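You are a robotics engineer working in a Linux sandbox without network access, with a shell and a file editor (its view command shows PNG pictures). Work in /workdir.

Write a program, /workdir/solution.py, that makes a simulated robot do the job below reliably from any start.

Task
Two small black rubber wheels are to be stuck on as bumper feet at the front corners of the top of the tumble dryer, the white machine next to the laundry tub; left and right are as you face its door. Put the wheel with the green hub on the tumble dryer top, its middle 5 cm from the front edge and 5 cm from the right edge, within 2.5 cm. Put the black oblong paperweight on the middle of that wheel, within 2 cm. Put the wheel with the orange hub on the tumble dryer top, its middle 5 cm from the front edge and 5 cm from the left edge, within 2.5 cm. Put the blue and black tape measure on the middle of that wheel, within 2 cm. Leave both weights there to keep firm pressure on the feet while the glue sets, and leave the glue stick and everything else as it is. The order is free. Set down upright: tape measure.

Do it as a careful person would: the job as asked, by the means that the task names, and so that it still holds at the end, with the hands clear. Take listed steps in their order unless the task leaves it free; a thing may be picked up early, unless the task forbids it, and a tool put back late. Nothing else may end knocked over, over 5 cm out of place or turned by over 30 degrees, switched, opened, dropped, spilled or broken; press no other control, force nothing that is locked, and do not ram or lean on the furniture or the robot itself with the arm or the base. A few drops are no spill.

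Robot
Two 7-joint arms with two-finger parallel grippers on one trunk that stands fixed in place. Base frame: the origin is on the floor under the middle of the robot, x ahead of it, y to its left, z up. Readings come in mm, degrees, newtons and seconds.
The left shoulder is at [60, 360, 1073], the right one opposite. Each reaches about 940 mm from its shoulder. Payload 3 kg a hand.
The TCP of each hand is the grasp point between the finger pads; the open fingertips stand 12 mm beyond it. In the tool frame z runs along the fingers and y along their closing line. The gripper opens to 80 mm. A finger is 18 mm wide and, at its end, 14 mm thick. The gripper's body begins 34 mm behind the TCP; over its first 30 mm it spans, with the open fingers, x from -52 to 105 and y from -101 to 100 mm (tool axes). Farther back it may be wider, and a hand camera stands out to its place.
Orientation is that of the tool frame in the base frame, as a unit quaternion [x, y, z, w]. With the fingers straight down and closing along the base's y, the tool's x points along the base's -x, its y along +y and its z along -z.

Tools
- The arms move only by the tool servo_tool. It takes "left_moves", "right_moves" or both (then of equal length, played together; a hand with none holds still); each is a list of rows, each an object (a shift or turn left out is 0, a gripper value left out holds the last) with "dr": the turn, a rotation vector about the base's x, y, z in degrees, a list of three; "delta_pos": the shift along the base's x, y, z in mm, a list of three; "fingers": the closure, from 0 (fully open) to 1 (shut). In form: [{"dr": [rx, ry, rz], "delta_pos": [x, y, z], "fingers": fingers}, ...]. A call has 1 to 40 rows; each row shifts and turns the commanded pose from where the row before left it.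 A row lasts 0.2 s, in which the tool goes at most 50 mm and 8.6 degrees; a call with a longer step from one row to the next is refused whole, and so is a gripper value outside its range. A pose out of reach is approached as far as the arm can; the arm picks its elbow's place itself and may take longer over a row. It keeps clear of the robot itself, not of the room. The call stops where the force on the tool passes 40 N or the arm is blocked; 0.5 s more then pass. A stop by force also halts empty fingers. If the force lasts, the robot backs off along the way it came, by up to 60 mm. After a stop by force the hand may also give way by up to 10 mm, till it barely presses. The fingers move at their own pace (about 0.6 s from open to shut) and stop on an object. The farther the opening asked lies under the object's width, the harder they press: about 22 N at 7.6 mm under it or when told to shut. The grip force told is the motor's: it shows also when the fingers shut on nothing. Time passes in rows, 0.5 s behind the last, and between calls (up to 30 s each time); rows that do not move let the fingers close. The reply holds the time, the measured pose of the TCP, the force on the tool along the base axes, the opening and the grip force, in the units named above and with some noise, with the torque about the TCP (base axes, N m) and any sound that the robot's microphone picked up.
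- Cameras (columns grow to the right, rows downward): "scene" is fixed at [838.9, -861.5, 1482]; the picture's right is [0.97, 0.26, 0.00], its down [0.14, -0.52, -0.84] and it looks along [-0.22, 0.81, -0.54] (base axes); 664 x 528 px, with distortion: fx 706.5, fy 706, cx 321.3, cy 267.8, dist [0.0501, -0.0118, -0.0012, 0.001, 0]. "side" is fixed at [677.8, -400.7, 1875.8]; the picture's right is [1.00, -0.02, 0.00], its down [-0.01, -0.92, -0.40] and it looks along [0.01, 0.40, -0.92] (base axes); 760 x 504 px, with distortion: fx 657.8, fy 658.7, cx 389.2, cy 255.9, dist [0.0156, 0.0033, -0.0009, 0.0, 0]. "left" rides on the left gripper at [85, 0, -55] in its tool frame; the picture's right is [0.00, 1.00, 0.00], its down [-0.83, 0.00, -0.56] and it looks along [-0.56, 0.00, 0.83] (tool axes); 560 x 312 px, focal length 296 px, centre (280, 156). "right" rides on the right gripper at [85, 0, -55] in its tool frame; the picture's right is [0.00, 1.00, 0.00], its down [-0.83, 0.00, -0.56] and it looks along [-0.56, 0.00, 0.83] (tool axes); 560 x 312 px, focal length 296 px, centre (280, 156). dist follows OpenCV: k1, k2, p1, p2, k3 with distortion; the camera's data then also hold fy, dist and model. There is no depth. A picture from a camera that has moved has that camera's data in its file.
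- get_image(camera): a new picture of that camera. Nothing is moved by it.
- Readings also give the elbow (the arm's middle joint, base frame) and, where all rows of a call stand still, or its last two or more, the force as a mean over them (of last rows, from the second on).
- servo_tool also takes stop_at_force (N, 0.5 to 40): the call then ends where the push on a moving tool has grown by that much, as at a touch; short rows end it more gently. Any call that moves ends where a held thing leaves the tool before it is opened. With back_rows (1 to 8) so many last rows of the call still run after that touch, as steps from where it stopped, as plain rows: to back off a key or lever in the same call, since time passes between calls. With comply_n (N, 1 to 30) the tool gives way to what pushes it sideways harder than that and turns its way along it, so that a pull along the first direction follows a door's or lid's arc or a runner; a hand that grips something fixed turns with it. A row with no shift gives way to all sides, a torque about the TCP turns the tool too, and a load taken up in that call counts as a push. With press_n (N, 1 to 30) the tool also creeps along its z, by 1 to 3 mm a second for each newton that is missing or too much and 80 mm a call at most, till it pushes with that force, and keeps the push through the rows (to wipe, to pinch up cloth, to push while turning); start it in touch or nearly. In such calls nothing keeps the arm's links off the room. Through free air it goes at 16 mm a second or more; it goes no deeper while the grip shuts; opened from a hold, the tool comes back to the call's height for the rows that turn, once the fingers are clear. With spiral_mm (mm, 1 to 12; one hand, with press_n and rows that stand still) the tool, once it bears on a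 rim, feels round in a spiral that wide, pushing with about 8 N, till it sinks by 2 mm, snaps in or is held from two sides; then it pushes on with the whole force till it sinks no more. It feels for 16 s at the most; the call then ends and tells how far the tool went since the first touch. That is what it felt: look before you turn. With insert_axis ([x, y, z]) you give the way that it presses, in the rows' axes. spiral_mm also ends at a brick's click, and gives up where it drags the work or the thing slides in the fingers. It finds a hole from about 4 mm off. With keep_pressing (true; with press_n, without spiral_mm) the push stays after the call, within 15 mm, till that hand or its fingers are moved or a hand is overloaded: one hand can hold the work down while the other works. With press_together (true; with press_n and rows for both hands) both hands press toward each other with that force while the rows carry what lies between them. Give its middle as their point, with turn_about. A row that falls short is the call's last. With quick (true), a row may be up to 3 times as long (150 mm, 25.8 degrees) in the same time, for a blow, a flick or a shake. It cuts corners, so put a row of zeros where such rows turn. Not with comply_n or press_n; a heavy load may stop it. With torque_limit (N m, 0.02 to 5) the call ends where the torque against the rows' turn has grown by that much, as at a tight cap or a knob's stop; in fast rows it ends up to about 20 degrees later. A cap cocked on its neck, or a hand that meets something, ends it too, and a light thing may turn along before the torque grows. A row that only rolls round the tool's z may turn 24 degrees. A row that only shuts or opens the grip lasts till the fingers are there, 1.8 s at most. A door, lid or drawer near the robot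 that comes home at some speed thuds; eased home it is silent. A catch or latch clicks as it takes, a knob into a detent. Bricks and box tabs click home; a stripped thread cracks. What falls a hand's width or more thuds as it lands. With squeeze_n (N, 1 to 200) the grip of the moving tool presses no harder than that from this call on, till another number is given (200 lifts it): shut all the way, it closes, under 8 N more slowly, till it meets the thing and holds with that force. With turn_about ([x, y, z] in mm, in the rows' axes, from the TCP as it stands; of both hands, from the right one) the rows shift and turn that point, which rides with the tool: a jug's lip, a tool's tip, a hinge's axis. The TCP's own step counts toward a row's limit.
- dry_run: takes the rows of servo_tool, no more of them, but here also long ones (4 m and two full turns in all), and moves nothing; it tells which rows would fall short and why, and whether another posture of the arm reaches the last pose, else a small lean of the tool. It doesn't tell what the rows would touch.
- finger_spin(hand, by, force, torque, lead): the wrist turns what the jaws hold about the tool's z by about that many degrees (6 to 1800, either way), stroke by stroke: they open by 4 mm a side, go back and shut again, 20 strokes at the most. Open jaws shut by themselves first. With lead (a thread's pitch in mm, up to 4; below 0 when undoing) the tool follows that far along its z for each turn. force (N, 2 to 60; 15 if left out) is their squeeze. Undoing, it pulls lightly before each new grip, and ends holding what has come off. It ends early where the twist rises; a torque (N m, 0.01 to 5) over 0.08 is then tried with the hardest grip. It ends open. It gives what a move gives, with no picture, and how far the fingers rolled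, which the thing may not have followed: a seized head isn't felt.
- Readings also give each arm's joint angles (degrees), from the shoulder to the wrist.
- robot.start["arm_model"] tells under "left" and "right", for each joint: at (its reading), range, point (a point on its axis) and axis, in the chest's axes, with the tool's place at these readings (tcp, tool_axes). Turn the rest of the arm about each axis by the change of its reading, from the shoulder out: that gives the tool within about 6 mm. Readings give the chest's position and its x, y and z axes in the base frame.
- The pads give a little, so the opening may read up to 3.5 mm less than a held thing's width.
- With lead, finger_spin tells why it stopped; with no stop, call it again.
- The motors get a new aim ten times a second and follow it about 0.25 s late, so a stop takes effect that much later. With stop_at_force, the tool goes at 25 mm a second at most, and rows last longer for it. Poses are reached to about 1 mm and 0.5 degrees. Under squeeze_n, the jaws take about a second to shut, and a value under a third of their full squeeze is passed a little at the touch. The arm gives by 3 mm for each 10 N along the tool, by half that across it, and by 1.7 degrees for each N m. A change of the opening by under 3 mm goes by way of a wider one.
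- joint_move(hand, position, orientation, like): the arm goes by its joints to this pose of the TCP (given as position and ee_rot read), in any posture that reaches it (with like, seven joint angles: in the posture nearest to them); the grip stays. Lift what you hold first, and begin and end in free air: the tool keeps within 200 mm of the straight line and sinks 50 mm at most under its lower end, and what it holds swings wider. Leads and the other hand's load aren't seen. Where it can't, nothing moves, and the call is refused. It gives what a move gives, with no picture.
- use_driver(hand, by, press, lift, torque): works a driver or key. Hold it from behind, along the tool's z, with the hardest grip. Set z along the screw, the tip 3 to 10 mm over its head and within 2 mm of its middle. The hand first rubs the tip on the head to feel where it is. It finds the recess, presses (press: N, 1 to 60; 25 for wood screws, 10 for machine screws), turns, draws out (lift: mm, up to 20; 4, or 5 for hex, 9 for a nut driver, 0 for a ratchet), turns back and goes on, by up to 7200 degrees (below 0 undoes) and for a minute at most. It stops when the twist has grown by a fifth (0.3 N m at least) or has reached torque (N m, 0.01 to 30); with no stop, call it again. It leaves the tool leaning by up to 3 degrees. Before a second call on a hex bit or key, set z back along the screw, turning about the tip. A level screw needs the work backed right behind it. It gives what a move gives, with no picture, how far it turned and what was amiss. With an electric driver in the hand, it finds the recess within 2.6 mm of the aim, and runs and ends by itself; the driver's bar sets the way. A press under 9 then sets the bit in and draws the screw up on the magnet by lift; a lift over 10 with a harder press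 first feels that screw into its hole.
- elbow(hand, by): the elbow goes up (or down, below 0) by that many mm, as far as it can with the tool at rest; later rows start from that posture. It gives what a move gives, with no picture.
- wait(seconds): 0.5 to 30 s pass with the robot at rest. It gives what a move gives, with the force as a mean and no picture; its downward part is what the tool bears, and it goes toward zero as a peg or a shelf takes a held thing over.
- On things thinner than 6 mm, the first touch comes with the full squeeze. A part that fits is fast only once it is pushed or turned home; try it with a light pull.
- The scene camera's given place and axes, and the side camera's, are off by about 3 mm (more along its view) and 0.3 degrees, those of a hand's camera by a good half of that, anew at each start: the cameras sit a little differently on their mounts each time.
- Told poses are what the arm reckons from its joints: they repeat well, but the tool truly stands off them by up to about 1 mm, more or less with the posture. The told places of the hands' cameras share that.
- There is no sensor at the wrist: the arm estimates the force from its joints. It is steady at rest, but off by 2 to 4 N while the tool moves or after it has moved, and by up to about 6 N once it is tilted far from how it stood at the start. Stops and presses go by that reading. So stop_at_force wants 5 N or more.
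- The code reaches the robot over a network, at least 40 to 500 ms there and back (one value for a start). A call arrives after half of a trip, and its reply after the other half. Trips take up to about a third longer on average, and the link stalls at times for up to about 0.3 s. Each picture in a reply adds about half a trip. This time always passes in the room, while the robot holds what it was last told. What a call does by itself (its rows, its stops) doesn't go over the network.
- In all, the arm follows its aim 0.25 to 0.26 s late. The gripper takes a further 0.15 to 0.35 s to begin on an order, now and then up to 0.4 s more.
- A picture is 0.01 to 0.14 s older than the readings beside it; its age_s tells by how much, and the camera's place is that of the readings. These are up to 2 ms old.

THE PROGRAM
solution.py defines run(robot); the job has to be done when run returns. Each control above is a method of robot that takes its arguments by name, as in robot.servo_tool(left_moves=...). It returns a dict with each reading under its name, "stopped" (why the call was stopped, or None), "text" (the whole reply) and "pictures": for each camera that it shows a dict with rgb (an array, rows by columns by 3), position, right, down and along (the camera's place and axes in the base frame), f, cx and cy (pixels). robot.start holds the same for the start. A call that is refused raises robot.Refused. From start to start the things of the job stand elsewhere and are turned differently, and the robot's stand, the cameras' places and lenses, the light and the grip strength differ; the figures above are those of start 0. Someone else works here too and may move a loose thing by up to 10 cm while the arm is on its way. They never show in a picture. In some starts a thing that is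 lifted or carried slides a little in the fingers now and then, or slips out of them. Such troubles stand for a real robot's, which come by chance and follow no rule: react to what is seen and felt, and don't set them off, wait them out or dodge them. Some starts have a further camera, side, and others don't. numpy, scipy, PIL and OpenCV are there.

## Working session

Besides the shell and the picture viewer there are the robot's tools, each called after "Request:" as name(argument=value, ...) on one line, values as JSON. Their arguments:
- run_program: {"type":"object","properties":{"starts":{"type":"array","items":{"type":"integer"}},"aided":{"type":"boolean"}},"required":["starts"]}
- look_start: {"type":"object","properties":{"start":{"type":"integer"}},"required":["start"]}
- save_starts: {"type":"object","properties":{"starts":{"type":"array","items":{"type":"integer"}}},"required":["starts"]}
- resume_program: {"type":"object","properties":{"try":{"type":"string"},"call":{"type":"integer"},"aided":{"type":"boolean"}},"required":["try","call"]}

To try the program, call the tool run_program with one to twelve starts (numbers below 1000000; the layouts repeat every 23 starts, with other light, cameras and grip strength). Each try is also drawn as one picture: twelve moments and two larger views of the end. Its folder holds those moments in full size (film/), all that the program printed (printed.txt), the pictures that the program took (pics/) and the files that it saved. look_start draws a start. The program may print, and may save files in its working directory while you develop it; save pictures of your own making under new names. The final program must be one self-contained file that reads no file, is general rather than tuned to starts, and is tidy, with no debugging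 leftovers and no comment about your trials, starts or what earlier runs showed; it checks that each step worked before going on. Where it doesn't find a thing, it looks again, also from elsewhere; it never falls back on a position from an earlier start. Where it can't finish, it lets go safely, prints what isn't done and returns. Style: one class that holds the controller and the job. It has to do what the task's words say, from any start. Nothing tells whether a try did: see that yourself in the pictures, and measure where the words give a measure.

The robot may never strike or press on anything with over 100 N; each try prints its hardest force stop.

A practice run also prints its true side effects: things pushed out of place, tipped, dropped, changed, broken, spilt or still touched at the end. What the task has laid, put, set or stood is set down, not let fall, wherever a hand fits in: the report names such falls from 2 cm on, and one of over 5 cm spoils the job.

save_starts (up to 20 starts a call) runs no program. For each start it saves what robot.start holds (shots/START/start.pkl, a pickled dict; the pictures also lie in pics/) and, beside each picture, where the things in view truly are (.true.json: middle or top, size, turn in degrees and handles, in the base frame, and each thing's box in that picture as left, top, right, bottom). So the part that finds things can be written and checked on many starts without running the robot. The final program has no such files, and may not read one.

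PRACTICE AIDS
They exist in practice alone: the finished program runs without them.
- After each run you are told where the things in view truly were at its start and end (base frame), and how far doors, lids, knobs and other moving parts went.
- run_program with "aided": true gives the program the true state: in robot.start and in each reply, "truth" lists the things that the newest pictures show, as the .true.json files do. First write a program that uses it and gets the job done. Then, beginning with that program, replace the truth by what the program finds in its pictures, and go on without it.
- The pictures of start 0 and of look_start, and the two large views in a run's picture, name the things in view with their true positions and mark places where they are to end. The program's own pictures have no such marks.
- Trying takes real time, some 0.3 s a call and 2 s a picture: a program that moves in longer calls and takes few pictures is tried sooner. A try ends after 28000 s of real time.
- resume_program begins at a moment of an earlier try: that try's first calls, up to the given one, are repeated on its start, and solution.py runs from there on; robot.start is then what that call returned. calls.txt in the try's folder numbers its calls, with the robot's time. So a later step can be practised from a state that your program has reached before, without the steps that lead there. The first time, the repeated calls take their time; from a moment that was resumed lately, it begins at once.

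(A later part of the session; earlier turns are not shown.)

Request:
run_program(starts=[100,101,102,103,104,105,106,107,108,109,110,111])

```text
start 100: the program ran to its end; ended at 225 s after 145 calls; force stops 0; side effects: none; picture: runs/013_start100/film.png
truly, at the start (base frame, mm): toy wheel middle [670.0, -158.0, 856.0], turned -77.0 degrees; tumble dryer top top [903.0, -90.0, 850.0], turned -90.0 degrees; paperweight middle [765.0, -112.0, 864.0], turned -180.0 degrees; toy wheel middle [656.0, -52.0, 856.0], turned -117.0 degrees; tape measure middle [803.0, 152.0, 883.0], turned 180.0 degrees; tumble dryer water tank middle [686.0, 99.0, 768.0], slid to 0.0 (shut 0.0, open 200.0); tumble dryer power button middle [612.0, -240.0, 760.0], slid to -0.0 (shut 0.0, open 2.0); tumble dryer start button middle [612.0, -345.0, 760.0], slid to -0.0 (shut 0.0, open 2.0); tumble dryer program dial middle [604.0, -85.0, 776.0], turned to -0.0 degrees (shut 0.0, open 315.0)
truly, at the end (base frame, mm): toy wheel middle [666.0, -343.0, 856.0], turned -93.0 degrees; tumble dryer top top [903.0, -90.0, 850.0], turned -90.0 degrees; paperweight middle [665.0, -343.0, 876.0], turned 180.0 degrees; toy wheel middle [668.0, 163.0, 856.0], turned -67.0 degrees; tape measure middle [670.0, 163.0, 895.0], turned 170.0 degrees; tumble dryer power button middle [612.0, -240.0, 760.0], slid to -0.0 (shut 0.0, open 2.0)
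truly, parts that move: tumble dryer water tank slides from 0 (shut) to 200 (open) mm: 0 at the start, 0 to 0 on the way, 0 at the end; tumble dryer power button slides from 0 (shut) to 2 (open) mm: -0 at the start, -0 to -0 on the way, -0 at the end; tumble dryer start button slides from 0 (shut) to 2 (open) mm: -0 at the start, -0 to -0 on the way, -0 at the end; tumble dryer program dial turns from 0 (shut) to 315 (open) degrees: -0 at the start, -0 to -0 on the way, -0 at the end; top left pocket finds cabinet drawer slides from 0 (shut) to 125 (open) mm: 0 at the start, 0 to 0 on the way, 0 at the end; third left pocket finds cabinet drawer slides from 0 (shut) to 125 (open) mm: 0 at the start, 0 to 0 on the way, 0 at the end; bottom left pocket finds cabinet drawer slides from 0 (shut) to 125 (open) mm: 0 at the start, 0 to 0 on the way, 0 at the end; washing machine soap drawer slides from 0 (shut) to 200 (open) mm: 0 at the start, 0 to 0 on the way, 0 at the end
The fingers did not close on the green wheel.
Both feet are in place and weighted.

start 101: the program ran to its end; ended at 266 s after 165 calls; force stops 0; side effects: none; picture: runs/013_start101/film.png
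truly, at the start (base frame, mm): toy wheel middle [723.0, -120.0, 856.0], turned -15.0 degrees; tumble dryer top top [853.0, -40.0, 850.0], turned -90.0 degrees; paperweight middle [903.0, -294.0, 864.0], turned -180.0 degrees; toy wheel middle [707.0, 25.0, 856.0], turned -54.0 degrees; tape measure middle [831.0, 219.0, 883.0], turned 180.0 degrees; tumble dryer water tank middle [636.0, 149.0, 768.0], slid to 0.0 (shut 0.0, open 200.0); tumble dryer start button middle [562.0, -295.0, 760.0], slid to -0.0 (shut 0.0, open 2.0); tumble dryer power button middle [562.0, -190.0, 760.0], slid to -0.0 (shut 0.0, open 2.0)
truly, at the end (base frame, mm): toy wheel middle [616.0, -288.0, 856.0], turned -29.0 degrees; tumble dryer top top [853.0, -40.0, 850.0], turned -90.0 degrees; paperweight middle [615.0, -290.0, 876.0], turned 180.0 degrees; toy wheel middle [617.0, 208.0, 856.0], turned -44.0 degrees; tape measure middle [617.0, 210.0, 895.0], turned 170.0 degrees; top second pocket finds cabinet drawer middle [1035.0, -331.0, 1101.0], slid to 0.0 (shut 0.0, open 125.0); top left pocket finds cabinet drawer middle [1035.0, -234.0, 1101.0], slid to 0.0 (shut 0.0, open 125.0); second second pocket finds cabinet drawer middle [1035.0, -331.0, 1028.0], slid to 0.0 (shut 0.0, open 125.0); tumble dryer start button middle [562.0, -295.0, 760.0], slid to -0.0 (shut 0.0, open 2.0)
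truly, parts that move: tumble dryer water tank slides from 0 (shut) to 200 (open) mm: 0 at the start, 0 to 0 on the way, 0 at the end; tumble dryer start button slides from 0 (shut) to 2 (open) mm: -0 at the start, -0 to -0 on the way, -0 at the end; tumble dryer power button slides from 0 (shut) to 2 (open) mm: -0 at the start, -0 to -0 on the way, -0 at the end; top second pocket finds cabinet drawer slides from 0 (shut) to 125 (open) mm: 0 at the start, 0 to 0 on the way, 0 at the end; top left pocket finds cabinet drawer slides from 0 (shut) to 125 (open) mm: 0 at the start, 0 to 0 on the way, 0 at the end; second second pocket finds cabinet drawer slides from 0 (shut) to 125 (open) mm: 0 at the start, 0 to 0 on the way, 0 at the end; second third pocket finds cabinet drawer slides from 0 (shut) to 125 (open) mm: 0 at the start, 0 to 0 on the way, 0 at the end; second left pocket finds cabinet drawer slides from 0 (shut) to 125 (open) mm: 0 at the start, 0 to 0 on the way, 0 at the end
The green wheel is not where it was.
Both feet are in place and weighted.

start 102: the program ran to its end; ended at 283 s after 145 calls; force stops 0; side effects: none; picture: runs/013_start102/film.png
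truly, at the start (base frame, mm): toy wheel middle [589.0, -109.0, 856.0], turned 50.0 degrees; tumble dryer top top [853.0, -40.0, 850.0], turned -90.0 degrees; paperweight middle [787.0, -280.0, 864.0], turned -180.0 degrees; toy wheel middle [594.0, 25.0, 856.0], turned 45.0 degrees; tape measure middle [723.0, -9.0, 883.0], turned 180.0 degrees; tumble dryer power button middle [562.0, -190.0, 760.0], slid to -0.0 (shut 0.0, open 2.0); tumble dryer start button middle [562.0, -295.0, 760.0], slid to -0.0 (shut 0.0, open 2.0); tumble dryer water tank middle [636.0, 148.0, 768.0], slid to 0.0 (shut 0.0, open 200.0); tumble dryer program dial middle [554.0, -35.0, 776.0], turned to -0.0 degrees (shut 0.0, open 315.0); glue stick middle [867.0, -40.0, 898.0], turned 90.0 degrees
truly, at the end (base frame, mm): toy wheel middle [615.0, -286.0, 856.0], turned 33.0 degrees; tumble dryer top top [853.0, -40.0, 850.0], turned -90.0 degrees; paperweight middle [613.0, -284.0, 876.0], turned -180.0 degrees; toy wheel middle [614.0, 207.0, 856.0], turned 25.0 degrees; tape measure middle [615.0, 208.0, 895.0], turned 170.0 degrees; top second pocket finds cabinet drawer middle [1035.0, -331.0, 1101.0], slid to 0.0 (shut 0.0, open 125.0); top left pocket finds cabinet drawer middle [1035.0, -234.0, 1101.0], slid to 0.0 (shut 0.0, open 125.0); top third pocket finds cabinet drawer middle [1035.0, -429.0, 1101.0], slid to 0.0 (shut 0.0, open 125.0); second second pocket finds cabinet drawer middle [1035.0, -331.0, 1028.0], slid to 0.0 (shut 0.0, open 125.0); second left pocket finds cabinet drawer middle [1035.0, -234.0, 1028.0], slid to 0.0 (shut 0.0, open 125.0)
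truly, parts that move: tumble dryer power button slides from 0 (shut) to 2 (open) mm: -0 at the start, -0 to -0 on the way, -0 at the end; tumble dryer start button slides from 0 (shut) to 2 (open) mm: -0 at the start, -0 to -0 on the way, -0 at the end; tumble dryer water tank slides from 0 (shut) to 200 (open) mm: 0 at the start, 0 to 0 on the way, 0 at the end; tumble dryer program dial turns from 0 (shut) to 315 (open) degrees: -0 at the start, -0 to -0 on the way, -0 at the end; top second pocket finds cabinet drawer slides from 0 (shut) to 125 (open) mm: 0 at the start, 0 to 0 on the way, 0 at the end; top left pocket finds cabinet drawer slides from 0 (shut) to 125 (open) mm: 0 at the start, 0 to 0 on the way, 0 at the end; top third pocket finds cabinet drawer slides from 0 (shut) to 125 (open) mm: 0 at the start, 0 to 0 on the way, 0 at the end; second second pocket finds cabinet drawer slides from 0 (shut) to 125 (open) mm: 0 at the start, 0 to 0 on the way, 0 at the end
The paperweight slipped out of the fingers.
Both feet are in place and weighted.

start 103: the program ran to its end; ended at 238 s after 146 calls; force stops 0; side effects: none; picture: runs/013_start103/film.png
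truly, at the start (base frame, mm): toy wheel middle [735.0, -49.0, 856.0], turned 28.0 degrees; tumble dryer top top [903.0, 10.0, 850.0], turned -90.0 degrees; paperweight middle [853.0, -133.0, 864.0], turned -180.0 degrees; toy wheel middle [746.0, 45.0, 856.0], turned 127.0 degrees; tape measure middle [926.0, 168.0, 883.0], turned 180.0 degrees; tumble dryer start button middle [612.0, -245.0, 760.0], slid to -0.0 (shut 0.0, open 2.0); tumble dryer power button middle [612.0, -140.0, 760.0], slid to -0.0 (shut 0.0, open 2.0); tumble dryer water tank middle [686.0, 199.0, 768.0], slid to 0.0 (shut 0.0, open 200.0); tumble dryer program dial middle [604.0, 15.0, 776.0], turned to -0.0 degrees (shut 0.0, open 315.0)
truly, at the end (base frame, mm): toy wheel middle [670.0, -236.0, 856.0], turned 9.0 degrees; tumble dryer top top [903.0, 10.0, 850.0], turned -90.0 degrees; paperweight middle [670.0, -233.0, 876.0], turned 180.0 degrees; toy wheel middle [668.0, 257.0, 856.0], turned 137.0 degrees; tape measure middle [669.0, 258.0, 895.0], turned -130.0 degrees; tumble dryer start button middle [612.0, -245.0, 760.0], slid to -0.0 (shut 0.0, open 2.0)
truly, parts that move: tumble dryer start button slides from 0 (shut) to 2 (open) mm: -0 at the start, -0 to -0 on the way, -0 at the end; tumble dryer power button slides from 0 (shut) to 2 (open) mm: -0 at the start, -0 to -0 on the way, -0 at the end; tumble dryer water tank slides from 0 (shut) to 200 (open) mm: 0 at the start, 0 to 0 on the way, 0 at the end; tumble dryer program dial turns from 0 (shut) to 315 (open) degrees: -0 at the start, -0 to -0 on the way, -0 at the end; top left pocket finds cabinet drawer slides from 0 (shut) to 125 (open) mm: 0 at the start, 0 to 0 on the way, 0 at the end; top second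 pocket finds cabinet drawer slides from 0 (shut) to 125 (open) mm: 0 at the start, 0 to 0 on the way, 0 at the end; second left pocket finds cabinet drawer slides from 0 (shut) to 125 (open) mm: 0 at the start, 0 to 0 on the way, 0 at the end; second second pocket finds cabinet drawer slides from 0 (shut) to 125 (open) mm: 0 at the start, 0 to 0 on the way, 0 at the end
The green wheel slipped out of the fingers.
Both feet are in place and weighted.

start 104: the program ran to its end; ended at 259 s after 140 calls; force stops 0; side effects: none; picture: runs/013_start104/film.png
truly, at the start (base frame, mm): toy wheel middle [693.0, -97.0, 856.0], turned 116.0 degrees; tumble dryer top top [853.0, -40.0, 850.0], turned -90.0 degrees; paperweight middle [786.0, -53.0, 864.0], turned -180.0 degrees; toy wheel middle [677.0, 21.0, 856.0], turned -60.0 degrees; tape measure middle [934.0, 223.0, 883.0], turned 180.0 degrees; tumble dryer water tank middle [636.0, 148.0, 768.0], slid to 0.0 (shut 0.0, open 200.0); tumble dryer power button middle [562.0, -190.0, 760.0], slid to -0.0 (shut 0.0, open 2.0); tumble dryer program dial middle [554.0, -35.0, 776.0], turned to -0.0 degrees (shut 0.0, open 315.0); tumble dryer start button middle [562.0, -295.0, 760.0], slid to -0.0 (shut 0.0, open 2.0)
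truly, at the end (base frame, mm): toy wheel middle [616.0, -286.0, 856.0], turned 104.0 degrees; tumble dryer top top [853.0, -40.0, 850.0], turned -90.0 degrees; paperweight middle [616.0, -287.0, 876.0], turned -180.0 degrees; toy wheel middle [615.0, 207.0, 856.0], turned -60.0 degrees; tape measure middle [614.0, 207.0, 895.0], turned -140.0 degrees; top left pocket finds cabinet drawer middle [1035.0, -234.0, 1101.0], slid to 0.0 (shut 0.0, open 125.0)
truly, parts that move: tumble dryer water tank slides from 0 (shut) to 200 (open) mm: 0 at the start, 0 to 0 on the way, 0 at the end; tumble dryer power button slides from 0 (shut) to 2 (open) mm: -0 at the start, -0 to -0 on the way, -0 at the end; tumble dryer program dial turns from 0 (shut) to 315 (open) degrees: -0 at the start, -0 to -0 on the way, -0 at the end; tumble dryer start button slides from 0 (shut) to 2 (open) mm: -0 at the start, -0 to -0 on the way, -0 at the end; top left pocket finds cabinet drawer slides from 0 (shut) to 125 (open) mm: 0 at the start, 0 to 0 on the way, 0 at the end; second left pocket finds cabinet drawer slides from 0 (shut) to 125 (open) mm: 0 at the start, 0 to 0 on the way, 0 at the end; third left pocket finds cabinet drawer slides from 0 (shut) to 125 (open) mm: 0 at the start, 0 to 0 on the way, 0 at the end; second second pocket finds cabinet drawer slides from 0 (shut) to 125 (open) mm: 0 at the start, 0 to 0 on the way, 0 at the end
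The green wheel is not where it was.
Both feet are in place and weighted.

start 105: the program ran to its end; ended at 223 s after 122 calls; force stops 0; side effects: none; picture: runs/013_start105/film.png
truly, at the start (base frame, mm): toy wheel middle [634.0, -108.0, 856.0], turned -130.0 degrees; tumble dryer top top [853.0, -40.0, 850.0], turned -90.0 degrees; paperweight middle [876.0, -230.0, 864.0], turned -180.0 degrees; toy wheel middle [638.0, 36.0, 856.0], turned -61.0 degrees; tape measure middle [752.0, 15.0, 883.0], turned 180.0 degrees; tumble dryer water tank middle [636.0, 148.0, 768.0], slid to 0.0 (shut 0.0, open 200.0); tumble dryer start button middle [562.0, -295.0, 760.0], slid to -0.0 (shut 0.0, open 2.0); tumble dryer power button middle [562.0, -190.0, 760.0], slid to -0.0 (shut 0.0, open 2.0); tumble dryer program dial middle [554.0, -35.0, 776.0], turned to -0.0 degrees (shut 0.0, open 315.0); washing machine soap drawer middle [665.0, -494.0, 770.0], slid to 0.0 (shut 0.0, open 200.0)
truly, at the end (base frame, mm): toy wheel middle [617.0, -285.0, 856.0], turned -140.0 degrees; tumble dryer top top [853.0, -40.0, 850.0], turned -90.0 degrees; paperweight middle [617.0, -286.0, 876.0], turned 120.0 degrees; toy wheel middle [619.0, 211.0, 856.0], turned -61.0 degrees; tape measure middle [620.0, 215.0, 895.0], turned 170.0 degrees; top left pocket finds cabinet drawer middle [1035.0, -234.0, 1101.0], slid to 0.0 (shut 0.0, open 125.0); second second pocket finds cabinet drawer middle [1035.0, -331.0, 1028.0], slid to 0.0 (shut 0.0, open 125.0)
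truly, parts that move: tumble dryer water tank slides from 0 (shut) to 200 (open) mm: 0 at the start, 0 to 0 on the way, 0 at the end; tumble dryer start button slides from 0 (shut) to 2 (open) mm: -0 at the start, -0 to -0 on the way, -0 at the end; tumble dryer power button slides from 0 (shut) to 2 (open) mm: -0 at the start, -0 to -0 on the way, -0 at the end; tumble dryer program dial turns from 0 (shut) to 315 (open) degrees: -0 at the start, -0 to -0 on the way, -0 at the end; washing machine soap drawer slides from 0 (shut) to 200 (open) mm: 0 at the start, 0 to 0 on the way, 0 at the end; top left pocket finds cabinet drawer slides from 0 (shut) to 125 (open) mm: 0 at the start, 0 to 0 on the way, 0 at the end; second second pocket finds cabinet drawer slides from 0 (shut) to 125 (open) mm: 0 at the start, 0 to 0 on the way, 0 at the end; second left pocket finds cabinet drawer slides from 0 (shut) to 125 (open) mm: 0 at the start, 0 to 0 on the way, 0 at the end
Both feet are in place and weighted.

start 106: the program ran to its end; ended at 204 s after 123 calls; force stops 0; side effects: none; picture: runs/013_start106/film.png
truly, at the start (base frame, mm): toy wheel middle [734.0, -30.0, 856.0], turned 35.0 degrees; tumble dryer top top [853.0, 10.0, 850.0], turned -90.0 degrees; paperweight middle [748.0, -92.0, 864.0], turned -180.0 degrees; toy wheel middle [738.0, 69.0, 856.0], turned -63.0 degrees; tape measure middle [875.0, 56.0, 883.0], turned 180.0 degrees; tumble dryer water tank middle [636.0, 199.0, 768.0], slid to 0.0 (shut 0.0, open 200.0); tumble dryer start button middle [562.0, -245.0, 760.0], slid to -0.0 (shut 0.0, open 2.0); tumble dryer power button middle [562.0, -140.0, 760.0], slid to -0.0 (shut 0.0, open 2.0); tumble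 dryer program dial middle [554.0, 15.0, 776.0], turned to -0.0 degrees (shut 0.0, open 315.0); washing machine soap drawer middle [665.0, -444.0, 770.0], slid to 0.0 (shut 0.0, open 200.0)
truly, at the end (base frame, mm): toy wheel middle [619.0, -239.0, 856.0], turned 104.0 degrees; tumble dryer top top [853.0, 10.0, 850.0], turned -90.0 degrees; paperweight middle [619.0, -238.0, 876.0], turned 180.0 degrees; toy wheel middle [616.0, 261.0, 856.0], turned -93.0 degrees; tape measure middle [614.0, 262.0, 895.0], turned -130.0 degrees; top second pocket finds cabinet drawer middle [1035.0, -281.0, 1101.0], slid to 0.0 (shut 0.0, open 125.0); top third pocket finds cabinet drawer middle [1035.0, -378.0, 1101.0], slid to 0.0 (shut 0.0, open 125.0); top left pocket finds cabinet drawer middle [1035.0, -184.0, 1101.0], slid to 0.0 (shut 0.0, open 125.0); second second pocket finds cabinet drawer middle [1035.0, -281.0, 1028.0], slid to 0.0 (shut 0.0, open 125.0); washing machine soap drawer middle [665.0, -444.0, 770.0], slid to 0.0 (shut 0.0, open 200.0)
truly, parts that move: tumble dryer water tank slides from 0 (shut) to 200 (open) mm: 0 at the start, 0 to 0 on the way, 0 at the end; tumble dryer start button slides from 0 (shut) to 2 (open) mm: -0 at the start, -0 to -0 on the way, -0 at the end; tumble dryer power button slides from 0 (shut) to 2 (open) mm: -0 at the start, -0 to -0 on the way, -0 at the end; tumble dryer program dial turns from 0 (shut) to 315 (open) degrees: -0 at the start, -0 to -0 on the way, -0 at the end; washing machine soap drawer slides from 0 (shut) to 200 (open) mm: 0 at the start, 0 to 0 on the way, 0 at the end; top third pocket finds cabinet drawer slides from 0 (shut) to 125 (open) mm: 0 at the start, 0 to 0 on the way, 0 at the end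; top second pocket finds cabinet drawer slides from 0 (shut) to 125 (open) mm: 0 at the start, 0 to 0 on the way, 0 at the end; top left pocket finds cabinet drawer slides from 0 (shut) to 125 (open) mm: 0 at the start, 0 to 0 on the way, 0 at the end
Both feet are in place and weighted.

start 107: the program ran to its end; ended at 299 s after 189 calls; force stops 0; side effects: none; picture: runs/013_start107/film.png
truly, at the start (base frame, mm): toy wheel middle [865.0, -98.0, 856.0], turned 179.0 degrees; tumble dryer top top [953.0, -40.0, 850.0], turned -90.0 degrees; paperweight middle [808.0, -218.0, 864.0], turned -180.0 degrees; toy wheel middle [881.0, 40.0, 856.0], turned 90.0 degrees; tape measure middle [780.0, 106.0, 883.0], turned 180.0 degrees; tumble dryer water tank middle [736.0, 149.0, 768.0], slid to 0.0 (shut 0.0, open 200.0); tumble dryer power button middle [662.0, -190.0, 760.0], slid to -0.0 (shut 0.0, open 2.0); tumble dryer start button middle [662.0, -295.0, 760.0], slid to -0.0 (shut 0.0, open 2.0); tumble dryer program dial middle [654.0, -35.0, 776.0], turned to -0.0 degrees (shut 0.0, open 315.0)
truly, at the end (base frame, mm): toy wheel middle [714.0, -286.0, 856.0], turned 159.0 degrees; tumble dryer top top [953.0, -40.0, 850.0], turned -90.0 degrees; paperweight middle [716.0, -282.0, 876.0], turned -180.0 degrees; toy wheel middle [716.0, 209.0, 856.0], turned 130.0 degrees; tape measure middle [715.0, 209.0, 895.0], turned 170.0 degrees
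truly, parts that move: tumble dryer water tank slides from 0 (shut) to 200 (open) mm: 0 at the start, 0 to 0 on the way, 0 at the end; tumble dryer power button slides from 0 (shut) to 2 (open) mm: -0 at the start, -0 to -0 on the way, -0 at the end; tumble dryer start button slides from 0 (shut) to 2 (open) mm: -0 at the start, -0 to -0 on the way, -0 at the end; tumble dryer program dial turns from 0 (shut) to 315 (open) degrees: -0 at the start, -0 to -0 on the way, -0 at the end; top left pocket finds cabinet drawer slides from 0 (shut) to 125 (open) mm: 0 at the start, 0 to 0 on the way, 0 at the end; third left pocket finds cabinet drawer slides from 0 (shut) to 125 (open) mm: 0 at the start, 0 to 0 on the way, 0 at the end; second left pocket finds cabinet drawer slides from 0 (shut) to 125 (open) mm: 0 at the start, 0 to 0 on the way, 0 at the end; bottom left pocket finds cabinet drawer slides from 0 (shut) to 125 (open) mm: 0 at the start, 0 to 0 on the way, 0 at the end
The paperweight slipped out of the fingers.
The paperweight is not where it was.
Both feet are in place and weighted.

start 108: the program ran to its end; ended at 292 s after 167 calls; force stops 0; side effects: none; picture: runs/013_start108/film.png
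truly, at the start (base frame, mm): toy wheel middle [712.0, -120.0, 856.0], turned 90.0 degrees; tumble dryer top top [953.0, -40.0, 850.0], turned -90.0 degrees; paperweight middle [896.0, -294.0, 864.0], turned -180.0 degrees; toy wheel middle [702.0, 8.0, 856.0], turned -155.0 degrees; tape measure middle [849.0, 43.0, 883.0], turned 180.0 degrees; tumble dryer water tank middle [736.0, 149.0, 768.0], slid to 0.0 (shut 0.0, open 200.0); tumble dryer program dial middle [654.0, -35.0, 776.0], turned to -0.0 degrees (shut 0.0, open 315.0); tumble dryer power button middle [662.0, -190.0, 760.0], slid to -0.0 (shut 0.0, open 2.0); tumble dryer start button middle [662.0, -295.0, 760.0], slid to -0.0 (shut 0.0, open 2.0)
truly, at the end (base frame, mm): toy wheel middle [717.0, -286.0, 856.0], turned 79.0 degrees; tumble dryer top top [953.0, -40.0, 850.0], turned -90.0 degrees; paperweight middle [719.0, -286.0, 876.0], turned 180.0 degrees; toy wheel middle [712.0, 209.0, 856.0], turned -120.0 degrees; tape measure middle [712.0, 208.0, 895.0], turned 180.0 degrees
truly, parts that move: tumble dryer water tank slides from 0 (shut) to 200 (open) mm: 0 at the start, 0 to 0 on the way, 0 at the end; tumble dryer program dial turns from 0 (shut) to 315 (open) degrees: -0 at the start, -0 to -0 on the way, -0 at the end; tumble dryer power button slides from 0 (shut) to 2 (open) mm: -0 at the start, -0 to -0 on the way, -0 at the end; tumble dryer start button slides from 0 (shut) to 2 (open) mm: -0 at the start, -0 to -0 on the way, -0 at the end; top left pocket finds cabinet drawer slides from 0 (shut) to 125 (open) mm: 0 at the start, 0 to 0 on the way, 0 at the end; washing machine soap drawer slides from 0 (shut) to 200 (open) mm: 0 at the start, 0 to 0 on the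 way, 0 at the end; third left pocket finds cabinet drawer slides from 0 (shut) to 125 (open) mm: 0 at the start, 0 to 0 on the way, 0 at the end; second left pocket finds cabinet drawer slides from 0 (shut) to 125 (open) mm: 0 at the start, 0 to 0 on the way, 0 at the end
The paperweight slipped out of the fingers.
The paperweight slipped out of the fingers.
Both feet are in place and weighted.

start 109: the program ran to its end; ended at 286 s after 185 calls; force stops 0; side effects: none; picture: runs/013_start109/film.png
truly, at the start (base frame, mm): toy wheel middle [686.0, -119.0, 856.0], turned -140.0 degrees; tumble dryer top top [953.0, -40.0, 850.0], turned -90.0 degrees; paperweight middle [813.0, -250.0, 864.0], turned -180.0 degrees; toy wheel middle [690.0, 11.0, 856.0], turned -36.0 degrees; tape measure middle [793.0, 127.0, 883.0], turned 180.0 degrees; tumble dryer water tank middle [736.0, 149.0, 768.0], slid to 0.0 (shut 0.0, open 200.0); tumble dryer program dial middle [654.0, -35.0, 776.0], turned to -0.0 degrees (shut 0.0, open 315.0); tumble dryer start button middle [662.0, -295.0, 760.0], slid to -0.0 (shut 0.0, open 2.0); tumble dryer power button middle [662.0, -190.0, 760.0], slid to -0.0 (shut 0.0, open 2.0)
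truly, at the end (base frame, mm): toy wheel middle [714.0, -283.0, 856.0], turned -150.0 degrees; tumble dryer top top [953.0, -40.0, 850.0], turned -90.0 degrees; paperweight middle [714.0, -278.0, 876.0], turned 180.0 degrees; toy wheel middle [713.0, 210.0, 856.0], turned -35.0 degrees; tape measure middle [714.0, 213.0, 895.0], turned -180.0 degrees; tumble dryer start button middle [662.0, -295.0, 760.0], slid to -0.0 (shut 0.0, open 2.0)
truly, parts that move: tumble dryer water tank slides from 0 (shut) to 200 (open) mm: 0 at the start, 0 to 0 on the way, 0 at the end; tumble dryer program dial turns from 0 (shut) to 315 (open) degrees: -0 at the start, -0 to -0 on the way, -0 at the end; tumble dryer start button slides from 0 (shut) to 2 (open) mm: -0 at the start, -0 to -0 on the way, -0 at the end; tumble dryer power button slides from 0 (shut) to 2 (open) mm: -0 at the start, -0 to -0 on the way, -0 at the end; top left pocket finds cabinet drawer slides from 0 (shut) to 125 (open) mm: 0 at the start, 0 to 0 on the way, 0 at the end; second left pocket finds cabinet drawer slides from 0 (shut) to 125 (open) mm: 0 at the start, 0 to 0 on the way, 0 at the end; washing machine soap drawer slides from 0 (shut) to 200 (open) mm: 0 at the start, 0 to 0 on the way, 0 at the end; third left pocket finds cabinet drawer slides from 0 (shut) to 125 (open) mm: 0 at the start, 0 to 0 on the way, 0 at the end
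The green wheel is not where it was.
The paperweight slipped out of the fingers.
The paperweight slipped out of the fingers.
Both feet are in place and weighted.

start 110: the program ran to its end; ended at 310 s after 194 calls; force stops 0; side effects: none; picture: runs/013_start110/film.png
truly, at the start (base frame, mm): toy wheel middle [861.0, -160.0, 856.0], turned 40.0 degrees; tumble dryer top top [903.0, -90.0, 850.0], turned -90.0 degrees; paperweight middle [889.0, -369.0, 864.0], turned -180.0 degrees; toy wheel middle [854.0, -32.0, 856.0], turned 156.0 degrees; tape measure middle [762.0, -58.0, 883.0], turned 180.0 degrees; tumble dryer power button middle [612.0, -240.0, 760.0], slid to -0.0 (shut 0.0, open 2.0); tumble dryer start button middle [612.0, -345.0, 760.0], slid to -0.0 (shut 0.0, open 2.0); tumble dryer water tank middle [686.0, 98.0, 768.0], slid to 0.0 (shut 0.0, open 200.0); tumble dryer program dial middle [604.0, -85.0, 776.0], turned to -0.0 degrees (shut 0.0, open 315.0); washing machine soap drawer middle [715.0, -544.0, 770.0], slid to 0.0 (shut 0.0, open 200.0)
truly, at the end (base frame, mm): toy wheel middle [665.0, -335.0, 856.0], turned 30.0 degrees; tumble dryer top top [903.0, -90.0, 850.0], turned -90.0 degrees; paperweight middle [666.0, -334.0, 876.0], turned 170.0 degrees; toy wheel middle [666.0, 161.0, 856.0], turned 165.0 degrees; tape measure middle [665.0, 162.0, 895.0], turned -150.0 degrees; tumble dryer start button middle [612.0, -345.0, 760.0], slid to -0.0 (shut 0.0, open 2.0); tumble dryer power button middle [612.0, -240.0, 760.0], slid to -0.0 (shut 0.0, open 2.0)
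truly, parts that move: tumble dryer power button slides from 0 (shut) to 2 (open) mm: -0 at the start, -0 to -0 on the way, -0 at the end; tumble dryer start button slides from 0 (shut) to 2 (open) mm: -0 at the start, -0 to -0 on the way, -0 at the end; tumble dryer water tank slides from 0 (shut) to 200 (open) mm: 0 at the start, 0 to 0 on the way, 0 at the end; tumble dryer program dial turns from 0 (shut) to 315 (open) degrees: -0 at the start, -0 to -0 on the way, -0 at the end; washing machine soap drawer slides from 0 (shut) to 200 (open) mm: 0 at the start, 0 to 0 on the way, 0 at the end; top left pocket finds cabinet drawer slides from 0 (shut) to 125 (open) mm: 0 at the start, 0 to 0 on the way, 0 at the end; second left pocket finds cabinet drawer slides from 0 (shut) to 125 (open) mm: 0 at the start, 0 to 0 on the way, 0 at the end; top second pocket finds cabinet drawer slides from 0 (shut) to 125 (open) mm: 0 at the start, 0 to 0 on the way, 0 at the end
The tape measure slipped out of the fingers.
The tape measure slipped out of the fingers.
Both feet are in place and weighted.

start 111: the program ran to its end; ended at 256 s after 170 calls; force stops 0; side effects: none; picture: runs/013_start111/film.png
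truly, at the start (base frame, mm): toy wheel middle [658.0, -60.0, 856.0], turned -16.0 degrees; tumble dryer top top [903.0, 10.0, 850.0], turned -90.0 degrees; paperweight middle [769.0, -212.0, 864.0], turned -180.0 degrees; toy wheel middle [672.0, 104.0, 856.0], turned -126.0 degrees; tape measure middle [850.0, 134.0, 883.0], turned 180.0 degrees; tumble dryer power button middle [612.0, -140.0, 760.0], slid to -0.0 (shut 0.0, open 2.0); tumble dryer water tank middle [686.0, 199.0, 768.0], slid to 0.0 (shut 0.0, open 200.0); tumble dryer program dial middle [604.0, 15.0, 776.0], turned to -0.0 degrees (shut 0.0, open 315.0); washing machine soap drawer middle [715.0, -444.0, 770.0], slid to 0.0 (shut 0.0, open 200.0); glue stick middle [921.0, 10.0, 898.0], turned 90.0 degrees; top left pocket finds cabinet drawer middle [1085.0, -184.0, 1101.0], slid to 0.0 (shut 0.0, open 125.0); second left pocket finds cabinet drawer middle [1085.0, -184.0, 1028.0], slid to 0.0 (shut 0.0, open 125.0); top second pocket finds cabinet drawer middle [1085.0, -281.0, 1101.0], slid to 0.0 (shut 0.0, open 125.0); second second pocket finds cabinet drawer middle [1085.0, -281.0, 1028.0], slid to 0.0 (shut 0.0, open 125.0); third left pocket finds cabinet drawer middle [1085.0, -184.0, 955.0], slid to 0.0 (shut 0.0, open 125.0); third second pocket finds cabinet drawer middle [1085.0, -281.0, 955.0], slid to 0.0 (shut 0.0, open 125.0)
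truly, at the end (base frame, mm): toy wheel middle [669.0, -240.0, 856.0], turned -36.0 degrees; tumble dryer top top [903.0, 10.0, 850.0], turned -90.0 degrees; paperweight middle [668.0, -244.0, 876.0], turned -180.0 degrees; toy wheel middle [668.0, 259.0, 856.0], turned -116.0 degrees; tape measure middle [668.0, 257.0, 895.0], turned 179.0 degrees
truly, parts that move: tumble dryer power button slides from 0 (shut) to 2 (open) mm: -0 at the start, -0 to -0 on the way, -0 at the end; tumble dryer water tank slides from 0 (shut) to 200 (open) mm: 0 at the start, 0 to 0 on the way, 0 at the end; tumble dryer program dial turns from 0 (shut) to 315 (open) degrees: -0 at the start, -0 to -0 on the way, -0 at the end; washing machine soap drawer slides from 0 (shut) to 200 (open) mm: 0 at the start, 0 to 0 on the way, 0 at the end; top left pocket finds cabinet drawer slides from 0 (shut) to 125 (open) mm: 0 at the start, 0 to 0 on the way, 0 at the end; second left pocket finds cabinet drawer slides from 0 (shut) to 125 (open) mm: 0 at the start, 0 to 0 on the way, 0 at the end; top second pocket finds cabinet drawer slides from 0 (shut) to 125 (open) mm: 0 at the start, 0 to 0 on the way, 0 at the end; second second pocket finds cabinet drawer slides from 0 (shut) to 125 (open) mm: 0 at the start, 0 to 0 on the way, 0 at the end
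The fingers did not close on the green wheel.
The tape measure has slid in the fingers.
Both feet are in place and weighted.
```

```bash
cd /workdir && cmp core.py solution.py && echo same && ls runs | tail -14 && ls runs/013_start110 && cat runs/013_start110/printed.txt | head -20
```

```text
same
012_start65
012_start66
013_start100
013_start101
013_start102
013_start103
013_start104
013_start105
013_start106
013_start107
013_start108
013_start109
013_start110
013_start111
calls.txt
film
film.png
pics
printed.txt
solution.py
The tape measure slipped out of the fingers.
The tape measure slipped out of the fingers.
Both feet are in place and weighted.
```

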